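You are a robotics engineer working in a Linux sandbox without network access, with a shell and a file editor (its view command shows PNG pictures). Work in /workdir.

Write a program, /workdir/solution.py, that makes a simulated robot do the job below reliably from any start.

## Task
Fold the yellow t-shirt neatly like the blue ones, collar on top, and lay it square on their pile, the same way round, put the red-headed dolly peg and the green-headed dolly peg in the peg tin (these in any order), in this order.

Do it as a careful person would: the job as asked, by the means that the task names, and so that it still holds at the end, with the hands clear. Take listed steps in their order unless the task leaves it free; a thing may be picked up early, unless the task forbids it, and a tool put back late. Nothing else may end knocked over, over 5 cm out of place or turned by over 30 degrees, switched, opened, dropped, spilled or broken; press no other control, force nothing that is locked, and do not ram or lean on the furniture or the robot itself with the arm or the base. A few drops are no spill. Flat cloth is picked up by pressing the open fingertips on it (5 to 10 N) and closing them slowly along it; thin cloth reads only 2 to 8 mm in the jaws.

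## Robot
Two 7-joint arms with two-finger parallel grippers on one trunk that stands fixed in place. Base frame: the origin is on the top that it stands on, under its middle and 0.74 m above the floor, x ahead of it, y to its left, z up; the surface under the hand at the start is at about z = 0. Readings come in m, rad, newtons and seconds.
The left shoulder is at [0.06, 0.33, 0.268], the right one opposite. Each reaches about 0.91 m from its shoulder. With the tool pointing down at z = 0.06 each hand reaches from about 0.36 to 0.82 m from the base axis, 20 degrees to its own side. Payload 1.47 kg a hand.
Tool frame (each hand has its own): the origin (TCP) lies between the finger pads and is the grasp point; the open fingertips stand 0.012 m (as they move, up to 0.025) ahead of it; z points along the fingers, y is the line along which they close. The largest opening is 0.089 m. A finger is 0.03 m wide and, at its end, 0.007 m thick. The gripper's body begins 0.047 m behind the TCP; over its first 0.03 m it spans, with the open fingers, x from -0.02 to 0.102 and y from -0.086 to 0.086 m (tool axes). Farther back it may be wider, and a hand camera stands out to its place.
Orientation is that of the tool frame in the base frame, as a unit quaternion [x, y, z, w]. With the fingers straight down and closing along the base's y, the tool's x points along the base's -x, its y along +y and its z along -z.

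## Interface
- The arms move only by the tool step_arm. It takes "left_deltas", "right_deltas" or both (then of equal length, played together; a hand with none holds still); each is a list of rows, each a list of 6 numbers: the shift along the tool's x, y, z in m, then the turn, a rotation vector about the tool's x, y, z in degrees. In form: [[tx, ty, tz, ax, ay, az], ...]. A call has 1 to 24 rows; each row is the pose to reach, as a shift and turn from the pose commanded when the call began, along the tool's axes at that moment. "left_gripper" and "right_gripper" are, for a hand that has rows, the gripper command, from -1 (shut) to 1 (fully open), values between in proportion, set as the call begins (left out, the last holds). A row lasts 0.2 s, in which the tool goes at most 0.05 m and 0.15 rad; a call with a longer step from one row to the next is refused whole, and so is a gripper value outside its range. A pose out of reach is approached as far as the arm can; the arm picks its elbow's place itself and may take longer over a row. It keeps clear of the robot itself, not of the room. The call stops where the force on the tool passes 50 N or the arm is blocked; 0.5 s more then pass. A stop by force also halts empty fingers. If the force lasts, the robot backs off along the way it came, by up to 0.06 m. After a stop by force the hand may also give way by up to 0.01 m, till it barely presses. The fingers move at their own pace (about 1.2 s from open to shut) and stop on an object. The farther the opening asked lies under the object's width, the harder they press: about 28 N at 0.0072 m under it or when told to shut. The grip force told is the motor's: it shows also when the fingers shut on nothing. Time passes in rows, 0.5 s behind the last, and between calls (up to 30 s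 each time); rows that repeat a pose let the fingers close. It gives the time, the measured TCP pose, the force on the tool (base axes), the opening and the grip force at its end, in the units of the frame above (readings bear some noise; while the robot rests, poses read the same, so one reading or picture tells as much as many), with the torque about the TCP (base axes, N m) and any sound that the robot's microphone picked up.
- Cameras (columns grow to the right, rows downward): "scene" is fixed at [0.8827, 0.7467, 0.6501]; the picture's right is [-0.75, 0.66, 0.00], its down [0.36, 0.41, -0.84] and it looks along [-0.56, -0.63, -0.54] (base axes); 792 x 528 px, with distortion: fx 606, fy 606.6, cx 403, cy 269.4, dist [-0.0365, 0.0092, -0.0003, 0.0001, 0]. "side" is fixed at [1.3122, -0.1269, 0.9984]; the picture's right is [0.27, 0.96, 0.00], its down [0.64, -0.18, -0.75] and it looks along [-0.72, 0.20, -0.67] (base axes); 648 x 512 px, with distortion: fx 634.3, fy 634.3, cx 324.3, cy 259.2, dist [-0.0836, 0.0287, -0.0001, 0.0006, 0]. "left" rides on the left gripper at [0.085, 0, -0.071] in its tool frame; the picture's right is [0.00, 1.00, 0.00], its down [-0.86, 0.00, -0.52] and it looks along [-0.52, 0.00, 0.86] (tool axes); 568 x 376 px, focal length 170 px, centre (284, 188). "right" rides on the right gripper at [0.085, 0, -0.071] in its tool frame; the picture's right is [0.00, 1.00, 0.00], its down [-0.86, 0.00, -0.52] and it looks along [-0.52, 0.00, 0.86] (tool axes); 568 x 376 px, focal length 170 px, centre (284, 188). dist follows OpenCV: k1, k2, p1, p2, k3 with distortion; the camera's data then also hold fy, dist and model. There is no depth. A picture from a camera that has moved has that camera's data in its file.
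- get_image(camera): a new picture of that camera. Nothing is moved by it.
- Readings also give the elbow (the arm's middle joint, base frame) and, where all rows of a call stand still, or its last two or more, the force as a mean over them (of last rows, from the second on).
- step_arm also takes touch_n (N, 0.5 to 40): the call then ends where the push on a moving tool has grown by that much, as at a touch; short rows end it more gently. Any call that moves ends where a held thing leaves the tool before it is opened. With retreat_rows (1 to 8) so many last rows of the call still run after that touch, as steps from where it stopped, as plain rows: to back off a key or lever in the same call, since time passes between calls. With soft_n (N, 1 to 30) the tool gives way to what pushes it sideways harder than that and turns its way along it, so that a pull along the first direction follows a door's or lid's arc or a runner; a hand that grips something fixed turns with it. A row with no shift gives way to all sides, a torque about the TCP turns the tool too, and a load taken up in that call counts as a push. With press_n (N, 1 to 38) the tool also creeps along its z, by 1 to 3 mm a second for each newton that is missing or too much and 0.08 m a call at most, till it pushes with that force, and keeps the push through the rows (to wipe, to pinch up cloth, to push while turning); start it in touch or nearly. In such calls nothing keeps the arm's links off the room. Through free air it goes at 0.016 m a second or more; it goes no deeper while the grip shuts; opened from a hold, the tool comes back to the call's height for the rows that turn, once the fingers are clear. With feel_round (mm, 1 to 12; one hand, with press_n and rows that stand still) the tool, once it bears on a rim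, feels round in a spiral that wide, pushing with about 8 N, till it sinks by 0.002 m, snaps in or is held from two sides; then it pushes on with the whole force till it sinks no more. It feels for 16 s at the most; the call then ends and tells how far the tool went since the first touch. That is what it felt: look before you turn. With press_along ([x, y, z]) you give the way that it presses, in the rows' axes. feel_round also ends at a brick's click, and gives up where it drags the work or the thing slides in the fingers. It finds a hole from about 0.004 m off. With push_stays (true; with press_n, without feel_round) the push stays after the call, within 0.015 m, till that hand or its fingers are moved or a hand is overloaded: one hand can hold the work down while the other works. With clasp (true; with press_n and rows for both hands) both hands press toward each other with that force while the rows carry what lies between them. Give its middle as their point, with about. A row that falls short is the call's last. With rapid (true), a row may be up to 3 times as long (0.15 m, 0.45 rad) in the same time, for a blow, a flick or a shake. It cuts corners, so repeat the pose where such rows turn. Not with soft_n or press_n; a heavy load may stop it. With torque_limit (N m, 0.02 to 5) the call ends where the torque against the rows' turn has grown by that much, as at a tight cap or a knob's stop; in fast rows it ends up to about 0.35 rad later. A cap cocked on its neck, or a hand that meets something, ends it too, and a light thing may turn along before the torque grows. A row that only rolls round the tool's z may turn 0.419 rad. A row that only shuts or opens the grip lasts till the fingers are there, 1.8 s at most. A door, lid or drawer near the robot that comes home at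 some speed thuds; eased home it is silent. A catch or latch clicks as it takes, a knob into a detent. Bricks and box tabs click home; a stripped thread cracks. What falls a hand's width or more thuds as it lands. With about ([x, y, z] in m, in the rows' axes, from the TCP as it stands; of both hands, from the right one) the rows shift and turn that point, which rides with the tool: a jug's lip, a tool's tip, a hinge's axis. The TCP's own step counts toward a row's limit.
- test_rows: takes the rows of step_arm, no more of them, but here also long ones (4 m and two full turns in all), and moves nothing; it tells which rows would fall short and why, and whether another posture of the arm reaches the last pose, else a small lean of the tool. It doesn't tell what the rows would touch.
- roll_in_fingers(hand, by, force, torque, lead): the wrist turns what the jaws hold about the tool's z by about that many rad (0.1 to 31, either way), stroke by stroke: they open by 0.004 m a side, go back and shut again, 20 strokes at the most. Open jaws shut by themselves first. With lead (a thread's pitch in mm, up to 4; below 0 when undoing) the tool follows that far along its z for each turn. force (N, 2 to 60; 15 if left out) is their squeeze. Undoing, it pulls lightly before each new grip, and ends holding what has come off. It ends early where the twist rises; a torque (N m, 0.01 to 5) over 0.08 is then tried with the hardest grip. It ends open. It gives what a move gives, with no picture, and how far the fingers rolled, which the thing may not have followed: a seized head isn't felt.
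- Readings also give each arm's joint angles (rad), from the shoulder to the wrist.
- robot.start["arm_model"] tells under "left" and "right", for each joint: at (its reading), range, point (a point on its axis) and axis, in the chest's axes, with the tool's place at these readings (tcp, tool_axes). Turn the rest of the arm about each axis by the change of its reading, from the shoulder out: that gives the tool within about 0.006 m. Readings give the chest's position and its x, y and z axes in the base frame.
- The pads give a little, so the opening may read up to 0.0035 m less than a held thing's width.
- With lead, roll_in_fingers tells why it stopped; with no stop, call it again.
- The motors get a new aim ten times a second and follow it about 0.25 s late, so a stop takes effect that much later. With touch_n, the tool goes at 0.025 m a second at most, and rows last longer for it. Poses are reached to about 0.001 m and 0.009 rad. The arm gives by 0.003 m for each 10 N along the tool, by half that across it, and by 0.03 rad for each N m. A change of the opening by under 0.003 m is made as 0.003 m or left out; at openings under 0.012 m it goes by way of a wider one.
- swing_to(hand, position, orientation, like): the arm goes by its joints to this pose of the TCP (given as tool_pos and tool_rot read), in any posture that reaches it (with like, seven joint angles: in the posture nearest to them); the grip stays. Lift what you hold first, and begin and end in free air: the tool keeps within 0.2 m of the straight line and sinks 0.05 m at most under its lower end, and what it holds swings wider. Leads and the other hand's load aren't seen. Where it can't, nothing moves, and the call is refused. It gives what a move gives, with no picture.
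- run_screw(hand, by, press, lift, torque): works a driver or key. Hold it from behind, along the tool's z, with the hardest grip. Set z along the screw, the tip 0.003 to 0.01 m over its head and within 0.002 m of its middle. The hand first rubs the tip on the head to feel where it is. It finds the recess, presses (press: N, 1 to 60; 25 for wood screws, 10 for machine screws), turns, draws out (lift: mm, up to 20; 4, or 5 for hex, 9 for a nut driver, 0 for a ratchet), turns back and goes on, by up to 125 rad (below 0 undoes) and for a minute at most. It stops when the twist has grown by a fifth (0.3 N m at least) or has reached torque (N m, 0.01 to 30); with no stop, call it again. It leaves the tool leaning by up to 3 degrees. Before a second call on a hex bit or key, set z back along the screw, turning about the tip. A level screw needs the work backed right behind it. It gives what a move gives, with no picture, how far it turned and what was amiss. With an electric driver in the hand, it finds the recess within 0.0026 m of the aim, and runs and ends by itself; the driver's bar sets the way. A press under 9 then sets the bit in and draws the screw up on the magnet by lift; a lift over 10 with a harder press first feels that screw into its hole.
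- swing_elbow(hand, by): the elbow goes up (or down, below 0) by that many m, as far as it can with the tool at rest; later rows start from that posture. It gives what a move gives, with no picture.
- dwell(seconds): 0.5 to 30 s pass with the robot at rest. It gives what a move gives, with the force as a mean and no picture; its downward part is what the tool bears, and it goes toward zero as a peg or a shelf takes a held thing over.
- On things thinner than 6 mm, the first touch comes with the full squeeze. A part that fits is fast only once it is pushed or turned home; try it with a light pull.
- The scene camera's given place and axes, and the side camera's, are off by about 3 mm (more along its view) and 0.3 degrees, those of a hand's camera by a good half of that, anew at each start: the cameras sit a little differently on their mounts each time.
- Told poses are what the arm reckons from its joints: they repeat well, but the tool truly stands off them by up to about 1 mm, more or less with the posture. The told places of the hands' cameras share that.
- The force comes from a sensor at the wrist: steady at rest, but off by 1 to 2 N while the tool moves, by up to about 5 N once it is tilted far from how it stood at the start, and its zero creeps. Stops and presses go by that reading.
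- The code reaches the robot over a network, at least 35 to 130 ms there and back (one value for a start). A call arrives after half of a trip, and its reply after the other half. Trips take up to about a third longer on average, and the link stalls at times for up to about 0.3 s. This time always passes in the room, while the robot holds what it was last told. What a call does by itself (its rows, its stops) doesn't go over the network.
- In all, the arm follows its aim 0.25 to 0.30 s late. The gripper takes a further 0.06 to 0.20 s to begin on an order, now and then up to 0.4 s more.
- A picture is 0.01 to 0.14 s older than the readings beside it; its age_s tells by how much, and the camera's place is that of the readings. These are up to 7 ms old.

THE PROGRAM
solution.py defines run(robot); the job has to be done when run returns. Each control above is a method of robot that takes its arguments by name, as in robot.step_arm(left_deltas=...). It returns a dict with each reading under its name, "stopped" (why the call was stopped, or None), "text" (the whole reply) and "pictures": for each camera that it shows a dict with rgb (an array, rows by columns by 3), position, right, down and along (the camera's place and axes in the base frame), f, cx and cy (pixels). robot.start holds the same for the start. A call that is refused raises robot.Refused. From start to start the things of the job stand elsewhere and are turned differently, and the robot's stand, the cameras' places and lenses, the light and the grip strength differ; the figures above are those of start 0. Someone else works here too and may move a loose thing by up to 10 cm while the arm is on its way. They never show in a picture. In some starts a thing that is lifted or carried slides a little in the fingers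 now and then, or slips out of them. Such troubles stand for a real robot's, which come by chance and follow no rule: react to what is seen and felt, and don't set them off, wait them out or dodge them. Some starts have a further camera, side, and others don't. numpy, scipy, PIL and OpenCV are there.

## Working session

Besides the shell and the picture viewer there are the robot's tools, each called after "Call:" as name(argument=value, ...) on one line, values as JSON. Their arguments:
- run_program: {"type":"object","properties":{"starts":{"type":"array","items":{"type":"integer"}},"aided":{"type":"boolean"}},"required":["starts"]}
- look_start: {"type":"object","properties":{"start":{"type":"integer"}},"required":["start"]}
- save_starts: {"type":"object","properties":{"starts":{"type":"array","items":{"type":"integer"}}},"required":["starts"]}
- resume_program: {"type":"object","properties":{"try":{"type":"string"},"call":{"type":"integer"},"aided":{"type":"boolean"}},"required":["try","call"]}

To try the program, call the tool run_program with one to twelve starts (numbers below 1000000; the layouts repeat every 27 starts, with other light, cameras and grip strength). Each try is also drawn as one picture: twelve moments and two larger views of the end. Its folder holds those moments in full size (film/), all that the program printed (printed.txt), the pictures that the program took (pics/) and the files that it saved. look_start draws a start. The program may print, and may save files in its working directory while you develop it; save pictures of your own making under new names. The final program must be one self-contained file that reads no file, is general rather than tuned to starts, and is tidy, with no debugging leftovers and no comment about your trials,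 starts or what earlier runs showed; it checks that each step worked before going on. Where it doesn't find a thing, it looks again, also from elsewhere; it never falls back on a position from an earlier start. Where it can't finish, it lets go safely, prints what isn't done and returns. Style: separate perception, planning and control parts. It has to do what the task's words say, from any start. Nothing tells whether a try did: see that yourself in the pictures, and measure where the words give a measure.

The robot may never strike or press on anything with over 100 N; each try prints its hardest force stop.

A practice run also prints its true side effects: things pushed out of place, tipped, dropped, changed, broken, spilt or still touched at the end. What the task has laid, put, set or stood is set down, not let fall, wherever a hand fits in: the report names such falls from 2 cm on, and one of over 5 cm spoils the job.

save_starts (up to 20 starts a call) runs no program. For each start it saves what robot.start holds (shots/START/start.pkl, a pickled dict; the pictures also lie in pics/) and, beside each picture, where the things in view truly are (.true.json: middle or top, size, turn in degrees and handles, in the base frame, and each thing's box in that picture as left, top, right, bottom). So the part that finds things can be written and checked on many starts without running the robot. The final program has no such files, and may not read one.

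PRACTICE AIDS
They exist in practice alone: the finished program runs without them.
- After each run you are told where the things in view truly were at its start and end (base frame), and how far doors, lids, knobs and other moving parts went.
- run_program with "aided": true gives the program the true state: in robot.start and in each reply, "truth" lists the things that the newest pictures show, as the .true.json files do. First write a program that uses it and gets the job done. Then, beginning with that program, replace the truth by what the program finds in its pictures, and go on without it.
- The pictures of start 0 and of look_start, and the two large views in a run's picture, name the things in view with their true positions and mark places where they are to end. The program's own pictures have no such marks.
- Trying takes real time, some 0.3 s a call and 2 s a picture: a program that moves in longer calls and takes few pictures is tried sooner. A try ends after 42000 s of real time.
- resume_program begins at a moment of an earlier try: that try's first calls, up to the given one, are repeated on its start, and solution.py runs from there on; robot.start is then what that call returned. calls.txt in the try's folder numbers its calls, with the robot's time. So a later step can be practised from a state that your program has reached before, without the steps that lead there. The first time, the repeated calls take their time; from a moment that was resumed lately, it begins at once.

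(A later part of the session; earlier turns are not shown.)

Call:
run_program(starts=[124,119,126,117,110,111,115,131,114,116,121,122], aided=true)

```text
start 124: the program ran to its end; ended at 186 s after 112 calls; force stops 0; side effects: none; picture: runs/021_start124/film.png
truly, at the start (base frame, m): yellow t-shirt middle [0.233, -0.073, 0.032], its own corners (two of the hem, then the upper outer ends) [[0.211, 0.004, 0.001], [0.235, -0.065, 0.001], [0.147, -0.143, 0.001], [0.296, -0.002, 0.001]], the middle of its top edge [0.229, -0.16, 0.005], 20% lying open; red-headed dolly peg middle [0.439, 0.276, 0.016], turned 177.0 degrees; peg tin top [0.304, 0.321, 0.012], turned 99.0 degrees; green-headed dolly peg middle [0.402, 0.363, 0.016], turned -116.0 degrees; folded blue t-shirt middle [0.425, 0.555, 0.039], turned 94.0 degrees; folded blue t-shirt middle [0.423, 0.561, 0.018], turned 92.0 degrees; peg board middle [0.381, 0.333, 0.004], turned 99.0 degrees; peg tin middle [0.304, 0.321, 0.031], turned 99.0 degrees; linen board middle [0.426, 0.56, 0.004], turned 93.0 degrees
truly, at the end (base frame, m): yellow t-shirt middle [0.423, 0.551, 0.066], its own corners (two of the hem, then the upper outer ends) [[0.357, 0.53, 0.059], [0.36, 0.571, 0.058], [0.414, 0.601, 0.069], [0.412, 0.502, 0.071]], the middle of its top edge [0.308, 0.539, 0.051], 28% lying open; red-headed dolly peg middle [0.315, 0.322, 0.02], turned 99.0 degrees; peg tin top [0.3, 0.322, 0.012], turned 100.0 degrees; green-headed dolly peg middle [0.291, 0.327, 0.02], turned -80.0 degrees; peg tin middle [0.3, 0.322, 0.031], turned 100.0 degrees; peg board middle [0.381, 0.333, 0.004], turned 99.0 degrees; ironing basket middle [0.358, -0.332, 0.04], turned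 167.0 degrees; folded blue t-shirt middle [0.424, 0.546, 0.039], turned 97.0 degrees; folded blue t-shirt middle [0.422, 0.552, 0.018], turned 94.0 degrees; linen board middle [0.426, 0.56, 0.004], turned 93.0 degrees
Done: the yellow shirt lies folded on the pile, and both pegs are in the tin.

start 119: the program ran to its end; ended at 178 s after 99 calls; force stops 0; side effects: none; picture: runs/021_start119/film.png
truly, at the start (base frame, m): yellow t-shirt middle [0.202, -0.002, 0.032], its own corners (two of the hem, then the upper outer ends) [[0.187, 0.077, 0.001], [0.204, 0.006, 0.001], [0.109, -0.063, 0.001], [0.271, 0.063, 0.001]], the middle of its top edge [0.19, -0.088, 0.005], 20% lying open; red-headed dolly peg middle [0.393, 0.326, 0.016], turned 120.0 degrees; peg tin top [0.299, 0.337, 0.012], turned 94.0 degrees; green-headed dolly peg middle [0.503, 0.308, 0.016], turned 135.0 degrees; folded blue t-shirt middle [0.366, 0.56, 0.039], turned 88.0 degrees; folded blue t-shirt middle [0.368, 0.571, 0.018], turned 85.0 degrees; linen board middle [0.368, 0.565, 0.004], turned 86.0 degrees; peg tin middle [0.299, 0.337, 0.031], turned 94.0 degrees; peg board middle [0.377, 0.342, 0.004], turned 94.0 degrees
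truly, at the end (base frame, m): yellow t-shirt middle [0.535, 0.041, -0.001], its own corners (two of the hem, then the upper outer ends) [[0.563, 0.08, 0.013], [0.554, 0.0, 0.014], [0.575, 0.016, 0.01], [0.587, 0.081, -0.001]], the middle of its top edge [0.596, 0.039, -0.103], 26% lying open; red-headed dolly peg middle [0.314, 0.333, 0.02], turned 91.0 degrees; peg tin top [0.299, 0.337, 0.012], turned 94.0 degrees; green-headed dolly peg middle [0.287, 0.333, 0.02], turned 92.0 degrees; peg tin middle [0.299, 0.337, 0.031], turned 94.0 degrees; peg board middle [0.377, 0.342, 0.004], turned 94.0 degrees; ironing basket middle [0.322, -0.345, 0.04], turned 173.0 degrees; folded blue t-shirt middle [0.366, 0.56, 0.039], turned 88.0 degrees; folded blue t-shirt middle [0.368, 0.571, 0.018], turned 85.0 degrees; linen board middle [0.368, 0.565, 0.004], turned 86.0 degrees
shirt given up Enough('second pass')
Done: the yellow shirt lies folded on the pile, and both pegs are in the tin.

start 126: the program ran to its end; ended at 226 s after 130 calls; force stops 0; side effects: none; picture: runs/021_start126/film.png
truly, at the start (base frame, m): yellow t-shirt middle [0.27, -0.176, 0.032], its own corners (two of the hem, then the upper outer ends) [[0.263, -0.097, 0.001], [0.274, -0.17, 0.001], [0.173, -0.23, 0.001], [0.345, -0.118, 0.001]], the middle of its top edge [0.251, -0.261, 0.005], 21% lying open; red-headed dolly peg middle [0.372, 0.274, 0.016], turned -92.0 degrees; peg tin top [0.295, 0.23, 0.012], turned 93.0 degrees; green-headed dolly peg middle [0.496, 0.18, 0.016], turned -137.0 degrees; peg tin middle [0.295, 0.23, 0.031], turned 93.0 degrees; peg board middle [0.373, 0.234, 0.004], turned 93.0 degrees; folded blue t-shirt middle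 [0.369, 0.46, 0.039], turned 91.0 degrees; folded blue t-shirt middle [0.369, 0.469, 0.018], turned 89.0 degrees; linen board middle [0.37, 0.465, 0.004], turned 90.0 degrees
truly, at the end (base frame, m): yellow t-shirt middle [0.382, 0.461, 0.063], its own corners (two of the hem, then the upper outer ends) [[0.314, 0.422, 0.058], [0.315, 0.489, 0.061], [0.378, 0.564, 0.062], [0.351, 0.395, 0.058]], the middle of its top edge [0.268, 0.465, 0.051], 29% lying open; red-headed dolly peg middle [0.313, 0.237, 0.02], turned -88.0 degrees; peg tin top [0.296, 0.23, 0.012], turned 92.0 degrees; green-headed dolly peg middle [0.286, 0.237, 0.02], turned -88.0 degrees; peg tin middle [0.296, 0.23, 0.031], turned 92.0 degrees; peg board middle [0.373, 0.234, 0.004], turned 93.0 degrees; folded blue t-shirt middle [0.369, 0.46, 0.039], turned 91.0 degrees; ironing basket middle [0.333, -0.418, 0.04], turned 172.0 degrees; folded blue t-shirt middle [0.369, 0.469, 0.018], turned 89.0 degrees; linen board middle [0.37, 0.465, 0.004], turned 90.0 degrees
Done: the yellow shirt lies folded on the pile, and both pegs are in the tin.

start 117: the program ran to its end; ended at 197 s after 112 calls; force stops 0; side effects: none; picture: runs/021_start117/film.png
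truly, at the start (base frame, m): yellow t-shirt middle [0.257, -0.142, 0.032], its own corners (two of the hem, then the upper outer ends) [[0.277, -0.065, 0.001], [0.262, -0.137, 0.001], [0.147, -0.159, 0.001], [0.347, -0.114, 0.001]], the middle of its top edge [0.21, -0.216, 0.005], 21% lying open; red-headed dolly peg middle [0.406, 0.253, 0.016], turned 102.0 degrees; peg tin top [0.292, 0.255, 0.012], turned 90.0 degrees; green-headed dolly peg middle [0.484, 0.248, 0.016], turned 57.0 degrees; folded blue t-shirt middle [0.398, 0.449, 0.039], turned 90.0 degrees; folded blue t-shirt middle [0.399, 0.458, 0.018], turned 88.0 degrees; linen board middle [0.399, 0.453, 0.004], turned 89.0 degrees
truly, at the end (base frame, m): yellow t-shirt middle [0.414, 0.446, 0.064], its own corners (two of the hem, then the upper outer ends) [[0.334, 0.403, 0.062], [0.326, 0.509, 0.058], [0.418, 0.52, 0.059], [0.406, 0.432, 0.057]], the middle of its top edge [0.305, 0.448, 0.051], 28% lying open; red-headed dolly peg middle [0.312, 0.247, 0.02], turned 89.0 degrees; peg tin top [0.294, 0.255, 0.012], turned 90.0 degrees; green-headed dolly peg middle [0.283, 0.245, 0.02], turned 90.0 degrees; peg tin middle [0.294, 0.255, 0.031], turned 90.0 degrees; peg board middle [0.37, 0.255, 0.004], turned 90.0 degrees; folded blue t-shirt middle [0.397, 0.449, 0.039], turned 90.0 degrees; folded blue t-shirt middle [0.399, 0.458, 0.018], turned 88.0 degrees; ironing basket middle [0.343, -0.427, 0.04], turned -179.0 degrees; linen board middle [0.399, 0.453, 0.004], turned 89.0 degrees
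Done: the yellow shirt lies folded on the pile, and both pegs are in the tin.

start 110: the program ran to its end; ended at 192 s after 112 calls; force stops 0; side effects: none; picture: runs/021_start110/film.png
truly, at the start (base frame, m): yellow t-shirt middle [0.242, -0.102, 0.032], its own corners (two of the hem, then the upper outer ends) [[0.243, -0.023, 0.001], [0.246, -0.096, 0.001], [0.14, -0.145, 0.001], [0.323, -0.052, 0.001]], the middle of its top edge [0.214, -0.185, 0.005], 21% lying open; red-headed dolly peg middle [0.369, 0.268, 0.016], turned -71.0 degrees; peg tin top [0.292, 0.255, 0.012], turned 90.0 degrees; green-headed dolly peg middle [0.457, 0.231, 0.016], turned 38.0 degrees; peg tin middle [0.292, 0.255, 0.031], turned 90.0 degrees; folded blue t-shirt middle [0.393, 0.456, 0.039], turned 87.0 degrees; peg board middle [0.37, 0.255, 0.004], turned 90.0 degrees; folded blue t-shirt middle [0.395, 0.467, 0.018], turned 85.0 degrees; linen board middle [0.394, 0.461, 0.004], turned 86.0 degrees
truly, at the end (base frame, m): yellow t-shirt middle [0.409, 0.453, 0.063], its own corners (two of the hem, then the upper outer ends) [[0.334, 0.426, 0.059], [0.336, 0.484, 0.059], [0.402, 0.526, 0.065], [0.422, 0.394, 0.059]], the middle of its top edge [0.293, 0.453, 0.051], 29% lying open; red-headed dolly peg middle [0.306, 0.256, 0.02], turned -89.0 degrees; peg tin top [0.291, 0.255, 0.012], turned 89.0 degrees; green-headed dolly peg middle [0.279, 0.248, 0.02], turned 90.0 degrees; peg tin middle [0.291, 0.255, 0.031], turned 89.0 degrees; peg board middle [0.37, 0.255, 0.004], turned 90.0 degrees; folded blue t-shirt middle [0.393, 0.456, 0.039], turned 87.0 degrees; ironing basket middle [0.384, -0.399, 0.04], turned 165.0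 degrees; folded blue t-shirt middle [0.395, 0.467, 0.018], turned 85.0 degrees; linen board middle [0.394, 0.461, 0.004], turned 86.0 degrees
Done: the yellow shirt lies folded on the pile, and both pegs are in the tin.

start 111: the program ran to its end; ended at 242 s after 140 calls; force stops 0; side effects: none; picture: runs/021_start111/film.png
truly, at the start (base frame, m): yellow t-shirt middle [0.316, -0.238, 0.032], its own corners (two of the hem, then the upper outer ends) [[0.298, -0.16, 0.001], [0.318, -0.23, 0.001], [0.226, -0.303, 0.001], [0.383, -0.171, 0.001]], the middle of its top edge [0.307, -0.325, 0.005], 21% lying open; red-headed dolly peg middle [0.571, 0.291, 0.008], turned 6.0 degrees; peg tin top [0.442, 0.205, 0.012], turned 90.0 degrees; green-headed dolly peg middle [0.651, 0.165, 0.016], turned 178.0 degrees; peg tin middle [0.442, 0.205, 0.031], turned 90.0 degrees; peg board middle [0.52, 0.205, 0.004], turned 90.0 degrees; folded blue t-shirt middle [0.519, 0.41, 0.039], turned 91.0 degrees
truly, at the end (base frame, m): yellow t-shirt middle [0.541, 0.416, 0.066], its own corners (two of the hem, then the upper outer ends) [[0.462, 0.409, 0.053], [0.474, 0.452, 0.056], [0.542, 0.425, 0.061], [0.557, 0.327, 0.051]], the middle of its top edge [0.421, 0.41, 0.051], 31% lying open; red-headed dolly peg middle [0.433, 0.217, 0.02], turned -91.0 degrees; peg tin top [0.444, 0.205, 0.012], turned 90.0 degrees; green-headed dolly peg middle [0.453, 0.199, 0.02], turned 90.0 degrees; peg tin middle [0.444, 0.205, 0.031], turned 90.0 degrees; peg board middle [0.522, 0.205, 0.004], turned 90.0 degrees; folded blue t-shirt middle [0.519, 0.41, 0.039], turned 91.0 degrees; folded blue t-shirt middle [0.519, 0.419, 0.018], turned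 89.0 degrees; linen board middle [0.52, 0.415, 0.004], turned 90.0 degrees; ironing basket middle [0.561, -0.489, 0.04], turned -177.0 degrees
A try with the red peg failed: it is not in the jaws
Done: the yellow shirt lies folded on the pile, and both pegs are in the tin.

start 115: the program ran to its end; ended at 212 s after 121 calls; force stops 0; side effects: none; picture: runs/021_start115/film.png
truly, at the start (base frame, m): yellow t-shirt middle [0.433, -0.224, 0.032], its own corners (two of the hem, then the upper outer ends) [[0.401, -0.151, 0.001], [0.434, -0.217, 0.001], [0.357, -0.306, 0.001], [0.486, -0.145, 0.001]], the middle of its top edge [0.441, -0.311, 0.005], 21% lying open; red-headed dolly peg middle [0.536, 0.162, 0.016], turned 115.0 degrees; peg tin top [0.442, 0.205, 0.012], turned 90.0 degrees; green-headed dolly peg middle [0.647, 0.122, 0.014], turned 92.0 degrees; peg tin middle [0.442, 0.205, 0.031], turned 90.0 degrees; peg board middle [0.52, 0.205, 0.004], turned 90.0 degrees; folded blue t-shirt middle [0.567, 0.405, 0.039], turned 94.0 degrees; folded blue t-shirt middle [0.565, 0.411, 0.018], turned 92.0 degrees; linen board middle [0.568, 0.41, 0.004], turned 93.0 degrees
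truly, at the end (base frame, m): yellow t-shirt middle [0.579, 0.398, 0.064], its own corners (two of the hem, then the upper outer ends) [[0.499, 0.367, 0.059], [0.495, 0.432, 0.059], [0.576, 0.434, 0.061], [0.57, 0.393, 0.067]], the middle of its top edge [0.474, 0.394, 0.051], 28% lying open; red-headed dolly peg middle [0.462, 0.2, 0.02], turned 89.0 degrees; peg tin top [0.443, 0.205, 0.012], turned 90.0 degrees; green-headed dolly peg middle [0.433, 0.199, 0.02], turned 90.0 degrees; peg tin middle [0.443, 0.205, 0.031], turned 90.0 degrees; peg board middle [0.52, 0.205, 0.004], turned 90.0 degrees; folded blue t-shirt middle [0.567, 0.405, 0.039], turned 94.0 degrees; folded blue t-shirt middle [0.565, 0.411, 0.018], turned 92.0 degrees; linen board middle [0.568, 0.41, 0.004], turned 93.0 degrees; ironing basket middle [0.501, -0.476, 0.04], turned 178.0 degrees
Done: the yellow shirt lies folded on the pile, and both pegs are in the tin.

start 131: the program ran to its end; ended at 218 s after 122 calls; force stops 0; side effects: none; picture: runs/021_start131/film.png
truly, at the start (base frame, m): yellow t-shirt middle [0.337, -0.196, 0.032], its own corners (two of the hem, then the upper outer ends) [[0.367, -0.122, 0.001], [0.343, -0.192, 0.001], [0.226, -0.2, 0.001], [0.43, -0.179, 0.001]], the middle of its top edge [0.281, -0.263, 0.005], 20% lying open; red-headed dolly peg middle [0.589, 0.267, 0.016], turned 21.0 degrees; peg tin top [0.442, 0.205, 0.012], turned 90.0 degrees; green-headed dolly peg middle [0.608, 0.18, 0.016], turned -87.0 degrees; folded blue t-shirt middle [0.519, 0.41, 0.039], turned 91.0 degrees; folded blue t-shirt middle [0.52, 0.419, 0.018], turned 89.0 degrees; linen board middle [0.52, 0.415, 0.004], turned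 90.0 degrees
truly, at the end (base frame, m): yellow t-shirt middle [0.536, 0.409, 0.063], its own corners (two of the hem, then the upper outer ends) [[0.456, 0.368, 0.058], [0.458, 0.428, 0.063], [0.529, 0.449, 0.062], [0.532, 0.363, 0.06]], the middle of its top edge [0.424, 0.411, 0.051], 28% lying open; red-headed dolly peg middle [0.462, 0.216, 0.02], turned -88.0 degrees; peg tin top [0.444, 0.205, 0.012], turned 90.0 degrees; green-headed dolly peg middle [0.433, 0.21, 0.02], turned -90.0 degrees; peg tin middle [0.444, 0.205, 0.031], turned 90.0 degrees; peg board middle [0.52, 0.205, 0.004], turned 90.0 degrees; folded blue t-shirt middle [0.519, 0.41, 0.039], turned 91.0 degrees; folded blue t-shirt middle [0.519, 0.419, 0.018], turned 89.0 degrees; linen board middle [0.52, 0.415, 0.004], turned 90.0 degrees; ironing basket middle [0.526, -0.473, 0.04], turned -169.0 degrees
Done: the yellow shirt lies folded on the pile, and both pegs are in the tin.

start 114: the program ran to its end; ended at 212 s after 120 calls; force stops 0; side effects: none; picture: runs/021_start114/film.png
truly, at the start (base frame, m): yellow t-shirt middle [0.284, -0.137, 0.032], its own corners (two of the hem, then the upper outer ends) [[0.294, -0.058, 0.001], [0.288, -0.131, 0.001], [0.177, -0.168, 0.001], [0.37, -0.097, 0.001]], the middle of its top edge [0.246, -0.216, 0.005], 21% lying open; red-headed dolly peg middle [0.4, 0.264, 0.016], turned 43.0 degrees; peg tin top [0.292, 0.255, 0.012], turned 90.0 degrees; green-headed dolly peg middle [0.496, 0.245, 0.016], turned 179.0 degrees; peg tin middle [0.292, 0.255, 0.031], turned 90.0 degrees; peg board middle [0.37, 0.255, 0.004], turned 90.0 degrees; folded blue t-shirt middle [0.363, 0.462, 0.039],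 turned 93.0 degrees; folded blue t-shirt middle [0.363, 0.469, 0.018], turned 90.0 degrees; linen board middle [0.364, 0.467, 0.004], turned 91.0 degrees
truly, at the end (base frame, m): yellow t-shirt middle [0.381, 0.455, 0.064], its own corners (two of the hem, then the upper outer ends) [[0.313, 0.421, 0.058], [0.324, 0.472, 0.057], [0.362, 0.493, 0.062], [0.369, 0.404, 0.059]], the middle of its top edge [0.265, 0.46, 0.051], 28% lying open; red-headed dolly peg middle [0.308, 0.25, 0.02], turned 90.0 degrees; peg tin top [0.293, 0.255, 0.012], turned 90.0 degrees; green-headed dolly peg middle [0.286, 0.253, 0.02], turned 90.0 degrees; peg tin middle [0.293, 0.255, 0.031], turned 90.0 degrees; peg board middle [0.37, 0.255, 0.004], turned 90.0 degrees; folded blue t-shirt middle [0.363, 0.462, 0.039], turned 93.0 degrees; ironing basket middle [0.383, -0.406, 0.04], turned 177.0 degrees; folded blue t-shirt middle [0.363, 0.469, 0.018], turned 90.0 degrees; linen board middle [0.364, 0.467, 0.004], turned 91.0 degrees
Done: the yellow shirt lies folded on the pile, and both pegs are in the tin.

start 116: the program ran to its end; ended at 196 s after 112 calls; force stops 0; side effects: none; picture: runs/021_start116/film.png
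truly, at the start (base frame, m): yellow t-shirt middle [0.41, -0.223, 0.032], its own corners (two of the hem, then the upper outer ends) [[0.426, -0.145, 0.001], [0.415, -0.217, 0.001], [0.302, -0.246, 0.001], [0.499, -0.189, 0.001]], the middle of its top edge [0.367, -0.299, 0.005], 21% lying open; red-headed dolly peg middle [0.543, 0.188, 0.016], turned 95.0 degrees; peg tin top [0.445, 0.189, 0.012], turned 89.0 degrees; green-headed dolly peg middle [0.644, 0.207, 0.016], turned -160.0 degrees; peg tin middle [0.445, 0.189, 0.031], turned 89.0 degrees; peg board middle [0.523, 0.188, 0.004], turned 89.0 degrees; folded blue t-shirt middle [0.508, 0.411, 0.039], turned 91.0 degrees; folded blue t-shirt middle [0.509, 0.419, 0.018], turned 89.0 degrees; linen board middle [0.509, 0.416, 0.004], turned 90.0 degrees
truly, at the end (base frame, m): yellow t-shirt middle [0.522, 0.405, 0.064], its own corners (two of the hem, then the upper outer ends) [[0.437, 0.366, 0.061], [0.44, 0.42, 0.06], [0.517, 0.42, 0.06], [0.539, 0.35, 0.064]], the middle of its top edge [0.413, 0.399, 0.051], 27% lying open; red-headed dolly peg middle [0.462, 0.186, 0.02], turned 90.0 degrees; peg tin top [0.447, 0.189, 0.012], turned 89.0 degrees; green-headed dolly peg middle [0.44, 0.188, 0.02], turned 91.0 degrees; peg tin middle [0.447, 0.189, 0.031], turned 89.0 degrees; peg board middle [0.523, 0.188, 0.004], turned 89.0 degrees; folded blue t-shirt middle [0.508, 0.411, 0.039], turned 91.0 degrees; folded blue t-shirt middle [0.509, 0.419, 0.018], turned 89.0 degrees; linen board middle [0.509, 0.416, 0.004], turned 90.0 degrees; ironing basket middle [0.5, -0.508, 0.04], turned -178.0 degrees
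Done: the yellow shirt lies folded on the pile, and both pegs are in the tin.

start 121: the program ran to its end; ended at 189 s after 113 calls; force stops 0; side effects: none; picture: runs/021_start121/film.png
truly, at the start (base frame, m): yellow t-shirt middle [0.333, -0.14, 0.032], its own corners (two of the hem, then the upper outer ends) [[0.32, -0.061, 0.001], [0.336, -0.133, 0.001], [0.24, -0.2, 0.001], [0.404, -0.076, 0.001]], the middle of its top edge [0.32, -0.226, 0.005], 21% lying open; red-headed dolly peg middle [0.564, 0.163, 0.016], turned -92.0 degrees; peg tin top [0.442, 0.205, 0.012], turned 90.0 degrees; green-headed dolly peg middle [0.655, 0.227, 0.015], turned 137.0 degrees; folded blue t-shirt middle [0.519, 0.41, 0.039], turned 91.0 degrees; folded blue t-shirt middle [0.52, 0.418, 0.018], turned 89.0 degrees; peg tin middle [0.442, 0.205, 0.031], turned 90.0 degrees; linen board middle [0.52, 0.415, 0.004], turned 90.0 degrees
truly, at the end (base frame, m): yellow t-shirt middle [0.533, 0.41, 0.063], its own corners (two of the hem, then the upper outer ends) [[0.457, 0.365, 0.059], [0.456, 0.438, 0.058], [0.532, 0.438, 0.059], [0.532, 0.352, 0.063]], the middle of its top edge [0.416, 0.413, 0.051], 28% lying open; red-headed dolly peg middle [0.457, 0.212, 0.02], turned -90.0 degrees; peg tin top [0.44, 0.205, 0.012], turned 90.0 degrees; green-headed dolly peg middle [0.426, 0.202, 0.02], turned 90.0 degrees; peg tin middle [0.44, 0.205, 0.031], turned 90.0 degrees; peg board middle [0.52, 0.205, 0.004], turned 90.0 degrees; folded blue t-shirt middle [0.519, 0.41, 0.039], turned 91.0 degrees; folded blue t-shirt middle [0.52, 0.418, 0.018], turned 89.0 degrees; linen board middle [0.52, 0.415, 0.004], turned 90.0 degrees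; ironing basket middle [0.531, -0.511, 0.04], turned 176.0 degrees
Done: the yellow shirt lies folded on the pile, and both pegs are in the tin.

start 122: the program ran to its end; ended at 237 s after 129 calls; force stops 0; side effects: dolly peg0 is still touched; picture: runs/021_start122/film.png
truly, at the start (base frame, m): yellow t-shirt middle [0.412, -0.185, 0.032], its own corners (two of the hem, then the upper outer ends) [[0.395, -0.107, 0.001], [0.414, -0.178, 0.001], [0.321, -0.249, 0.001], [0.48, -0.119, 0.001]], the middle of its top edge [0.402, -0.272, 0.005], 21% lying open; red-headed dolly peg middle [0.555, 0.172, 0.016], turned -96.0 degrees; peg tin top [0.452, 0.199, 0.012], turned 87.0 degrees; green-headed dolly peg middle [0.658, 0.129, 0.016], turned -12.0 degrees; peg tin middle [0.452, 0.199, 0.031], turned 87.0 degrees; peg board middle [0.53, 0.194, 0.004], turned 87.0 degrees; folded blue t-shirt middle [0.526, 0.404, 0.039], turned 93.0 degrees; folded blue t-shirt middle [0.525, 0.411, 0.018], turned 91.0 degrees; linen board middle [0.527, 0.409, 0.004], turned 92.0 degrees; ironing basket middle [0.541, -0.462, 0.04], turned -171.0 degrees
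truly, at the end (base frame, m): yellow t-shirt middle [0.553, 0.385, 0.065], its own corners (two of the hem, then the upper outer ends) [[0.493, 0.33, 0.054], [0.557, 0.308, 0.009], [0.571, 0.469, 0.051], [0.523, 0.356, 0.068]], the middle of its top edge [0.423, 0.408, 0.051], 29% lying open; red-headed dolly peg middle [0.467, 0.212, 0.138], turned -94.0 degrees; peg tin top [0.452, 0.199, 0.012], turned 87.0 degrees; green-headed dolly peg middle [0.658, 0.129, 0.016], turned -12.0 degrees; peg tin middle [0.452, 0.199, 0.031], turned 87.0 degrees; peg board middle [0.53, 0.194, 0.004], turned 87.0 degrees; folded blue t-shirt middle [0.526, 0.404, 0.039], turned 93.0 degrees; folded blue t-shirt middle [0.525, 0.411, 0.018], turned 91.0 degrees; linen board middle [0.527, 0.409, 0.004], turned 92.0 degrees; ironing basket middle [0.541, -0.462, 0.04], turned -171.0 degrees
time cap
```

```bash
cd /workdir && python3 dev/finals.py 021 && python3 dev/hemgrip.py 021 && python3 dev/sidefolds.py 021; grep -n "TEXT" runs/021_start*/log.txt | cut -c1-260 | head -20
```

```text
110 stretch_b@10 lay_by_he@22 fold@34 fold@42 fold_in_h@50 spin@58 bring_to_@66 do_pegs@83
111 drag_heap@20 stretch_b@29 lay_by_he@41 fold@53 fold@61 fold_in_h@69 spin@77 bring_to_@85 do_pegs@101
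114 stretch_b@10 lay_by_he@22 fold@34 fold@42 fold@50 fold_in_h@58 spin@66 bring_to_@74 do_pegs@91
115 drag_heap@10 stretch_b@19 lay_by_he@31 fold@43 fold@51 fold_in_h@59 spin@67 bring_to_@75 do_pegs@92
116 stretch_b@10 lay_by_he@22 fold@34 fold@42 fold_in_h@50 spin@58 bring_to_@66 do_pegs@83
117 stretch_b@10 lay_by_he@22 fold@34 fold@42 fold_in_h@50 spin@58 bring_to_@66 do_pegs@83
119 drag_heap@10 stretch_b@19 lay_by_he@31 fold@43 fold@51 fold_in_h@59 let_go@69 do_pegs@70
121 stretch_b@10 lay_by_he@22 fold@34 fold@43 fold_in_h@51 spin@59 bring_to_@67 do_pegs@84
122 stretch_b@10 lay_by_he@22 fold@34 fold@42 fold_in_h@50 spin@58 bring_to_@66 do_pegs@83
124 stretch_b@10 lay_by_he@22 fold@34 fold@42 fold_in_h@50 spin@58 bring_to_@66 do_pegs@83
126 drag_heap@10 drag_heap@19 stretch_b@28 lay_by_he@40 fold@52 fold@60 fold_in_h@68 spin@76 bring_to_@84 do_pegs@101
131 stretch_b@20 lay_by_he@32 fold@44 fold@52 fold_in_h@60 spin@68 bring_to_@76 do_pegs@93
110 body 0.427 L 0.217 W 0.190 top 0.224 hang 0.162 grips [[0.161, -0.067], [0.16, 0.068]] hem [[0.176, 0.029], [0.176, -0.021]] neck 0.214 lifted z [0.19, 0.189] ['7.9', '7.2']
111 body 0.428 L 0.216 W 0.202 top 0.228 hang 0.158 grips [[0.159, -0.077], [0.157, 0.078]] hem [[0.177, 0.033], [0.173, -0.04]] neck 0.217 lifted z [0.002, 0.166] ['6.5', '5.9']
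114 body 0.423 L 0.219 W 0.189 top 0.231 hang 0.155 grips [[0.157, -0.066], [0.153, 0.069]] hem [[0.176, 0.026], [0.163, -0.009]] neck 0.219 lifted z [0.185, 0.183] ['7.2', '7.6']
115 body 0.424 L 0.210 W 0.201 top 0.217 hang 0.169 grips [[0.171, -0.071], [0.167, 0.074]] hem [[0.182, 0.024], [0.185, -0.031]] neck 0.205 lifted z [0.194, 0.192] ['6.1', '7.5']
116 body 0.423 L 0.208 W 0.181 top 0.219 hang 0.167 grips [[0.167, -0.064], [0.167, 0.062]] hem [[0.188, 0.036], [0.182, -0.005]] neck 0.202 lifted z [0.188, 0.189] ['5.9', '7.3']
117 body 0.427 L 0.210 W 0.192 top 0.223 hang 0.163 grips [[0.161, -0.069], [0.161, 0.066]] hem [[0.177, 0.037], [0.185, -0.062]] neck 0.209 lifted z [0.194, 0.194] ['7.5', '8.1']
121 body 0.424 L 0.217 W 0.188 top 0.228 hang 0.158 grips [[0.16, -0.066], [0.157, 0.069]] hem [[0.183, 0.039], [0.179, -0.024]] neck 0.220 lifted z [0.19, 0.188] ['7.3', '9.2']
122 body 0.424 L 0.219 W 0.190 top 0.232 hang 0.154 grips [[0.155, -0.069], [0.152, 0.074]] hem [[0.179, 0.036], [0.177, -0.013]] neck 0.219 lifted z [0.165, 0.001] ['4.7', '7.5']
124 body 0.417 L 0.221 W 0.179 top 0.230 hang 0.156 grips [[0.157, -0.058], [0.155, 0.065]] hem [[0.179, 0.009], [0.168, -0.021]] neck 0.219 lifted z [0.189, 0.186] ['7.3', '7.3']
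126 body 0.420 L 0.220 W 0.187 top 0.228 hang 0.158 grips [[0.158, -0.067], [0.158, 0.069]] hem [[0.178, 0.034], [0.171, -0.028]] neck 0.221 lifted z [0.188, 0.192] ['7.6', '6.8']
131 body 0.426 L 0.216 W 0.180 top 0.225 hang 0.161 grips [[0.16, -0.063], [0.159, 0.064]] hem [[0.184, 0.035], [0.178, -0.016]] neck 0.211 lifted z [0.191, 0.192] ['6.9', '7.6']
110 -1 | ext 0.184 room 0.276 grip 0.172 end 0.033 -> line 0.092 other -0.008 | ext 0.152 room 0.286 grip 0.142 end 0.061 -> line 0.098 other -0.001 | collar moved -0.000
110  1 | ext 0.194 room 0.220 grip 0.179 end 0.014 -> line 0.092 other -0.000 | ext 0.151 room 0.219 grip 0.140 end 0.052 -> line 0.099 other -0.010 | collar moved +0.003
111 -1 | ext 0.200 room 0.400 grip 0.191 end 0.019 -> line 0.092 other -0.002 | ext 0.153 room 0.330 grip 0.142 end 0.066 -> line 0.095 other -0.008 | collar moved -0.001
111  1 | ext 0.186 room 0.400 grip 0.176 end 0.043 -> line 0.107 other -0.002 | ext 0.157 room 0.211 grip 0.147 end 0.071 -> line 0.111 other -0.012 | collar moved -0.003
114 -1 | ext 0.196 room 0.248 grip 0.172 end 0.057 -> line 0.102 other -0.006 | ext 0.148 room 0.250 grip 0.138 end 0.066 -> line 0.104 other -0.012 | collar moved +0.016
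114 -1 | ext 0.114 room 0.258 grip 0.099 end 0.072 -> line 0.104 other -0.004 | ext 0.104 room 0.250 grip 0.094 end 0.070 -> line 0.090 other -0.008 | collar moved -0.009
115 -1 | ext 0.196 room 0.400 grip 0.183 end 0.020 -> line 0.094 other -0.002 | ext 0.148 room 0.291 grip 0.137 end 0.066 -> line 0.098 other -0.006 | collar moved -0.001
115  1 | ext 0.219 room 0.400 grip 0.206 end -0.007 -> line 0.105 other -0.003 | ext 0.163 room 0.215 grip 0.153 end 0.047 -> line 0.101 other -0.012 | collar moved -0.003
116 -1 | ext 0.213 room 0.400 grip 0.201 end 0.001 -> line 0.095 other -0.004 | ext 0.163 room 0.337 grip 0.153 end 0.051 -> line 0.091 other -0.002 | collar moved -0.003
116  1 | ext 0.182 room 0.400 grip 0.171 end 0.023 -> line 0.088 other -0.006 | ext 0.144 room 0.190 grip 0.132 end 0.059 -> line 0.090 other -0.010 | collar moved -0.006
117 -1 | ext 0.176 room 0.264 grip 0.162 end 0.042 -> line 0.092 other -0.002 | ext 0.140 room 0.260 grip 0.127 end 0.070 -> line 0.104 other -0.006 | collar moved -0.006
117  1 | ext 0.237 room 0.257 grip 0.217 end -0.018 -> line 0.094 other +0.002 | ext 0.156 room 0.256 grip 0.145 end 0.051 -> line 0.101 other -0.010 | collar moved -0.000
119 -1 | ext 0.187 room 0.261 grip 0.167 end 0.038 -> line 0.091 other -0.008 | ext 0.148 room 0.292 grip 0.139 end 0.069 -> line 0.098 other -0.010 | collar moved +0.002
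119  1 | ext 0.185 room 0.231 grip 0.170 end 0.032 -> line 0.087 other -0.002 | ext 0.152 room 0.243 grip 0.143 end 0.061 -> line 0.100 other -0.011 | collar moved +0.001
121 -1 | ext 0.188 room 0.400 grip 0.173 end 0.030 -> line 0.086 other -0.004 | ext 0.154 room 0.340 grip 0.142 end 0.063 -> line 0.095 other -0.002 | collar moved -0.003
121  1 | ext 0.189 room 0.400 grip 0.179 end 0.027 -> line 0.095 other -0.004 | ext 0.150 room 0.190 grip 0.138 end 0.065 -> line 0.108 other -0.010 | collar moved -0.001
122 -1 | ext 0.188 room 0.400 grip 0.176 end 0.030 -> line 0.092 other -0.007 | ext 0.148 room 0.292 grip 0.137 end 0.068 -> line 0.098 other -0.006 | collar moved -0.003
122  1 | ext 0.203 room 0.400 grip 0.191 end 0.024 -> line 0.095 other -0.003 | ext 0.162 room 0.210 grip 0.153 end 0.062 -> line 0.104 other -0.012 | collar moved -0.001
124 -1 | ext 0.209 room 0.234 grip 0.183 end 0.056 -> line 0.089 other -0.002 | ext 0.149 room 0.279 grip 0.139 end 0.065 -> line 0.097 other -0.006 | collar moved +0.002
124  1 | ext 0.187 room 0.216 grip 0.174 end 0.029 -> line 0.083 other -0.002 | ext 0.158 room 0.241 grip 0.149 end 0.053 -> line 0.096 other -0.012 | collar moved -0.001
126 -1 | ext 0.229 room 0.245 grip 0.190 end 0.039 -> line 0.087 other -0.006 | ext 0.152 room 0.273 grip 0.142 end 0.061 -> line 0.093 other -0.006 | collar moved +0.000
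126  1 | ext 0.240 room 0.222 grip 0.200 end 0.050 -> line 0.096 other +0.002 | ext 0.162 room 0.224 grip 0.151 end 0.066 -> line 0.111 other -0.012 | collar moved +0.002
131 -1 | ext 0.186 room 0.400 grip 0.173 end 0.030 -> line 0.086 other -0.004 | ext 0.152 room 0.308 grip 0.139 end 0.063 -> line 0.090 other -0.008 | collar moved -0.001
131  1 | ext 0.191 room 0.400 grip 0.179 end 0.030 -> line 0.093 other -0.006 | ext 0.155 room 0.199 grip 0.145 end 0.066 -> line 0.102 other -0.008 | collar moved -0.005
runs/021_start119/log.txt:97:     TEXT right hand out of reach, approached as far as the arm can: row 5 (row 5: the arm is stretched; short by 0.015 m and 0.0 rad)
```

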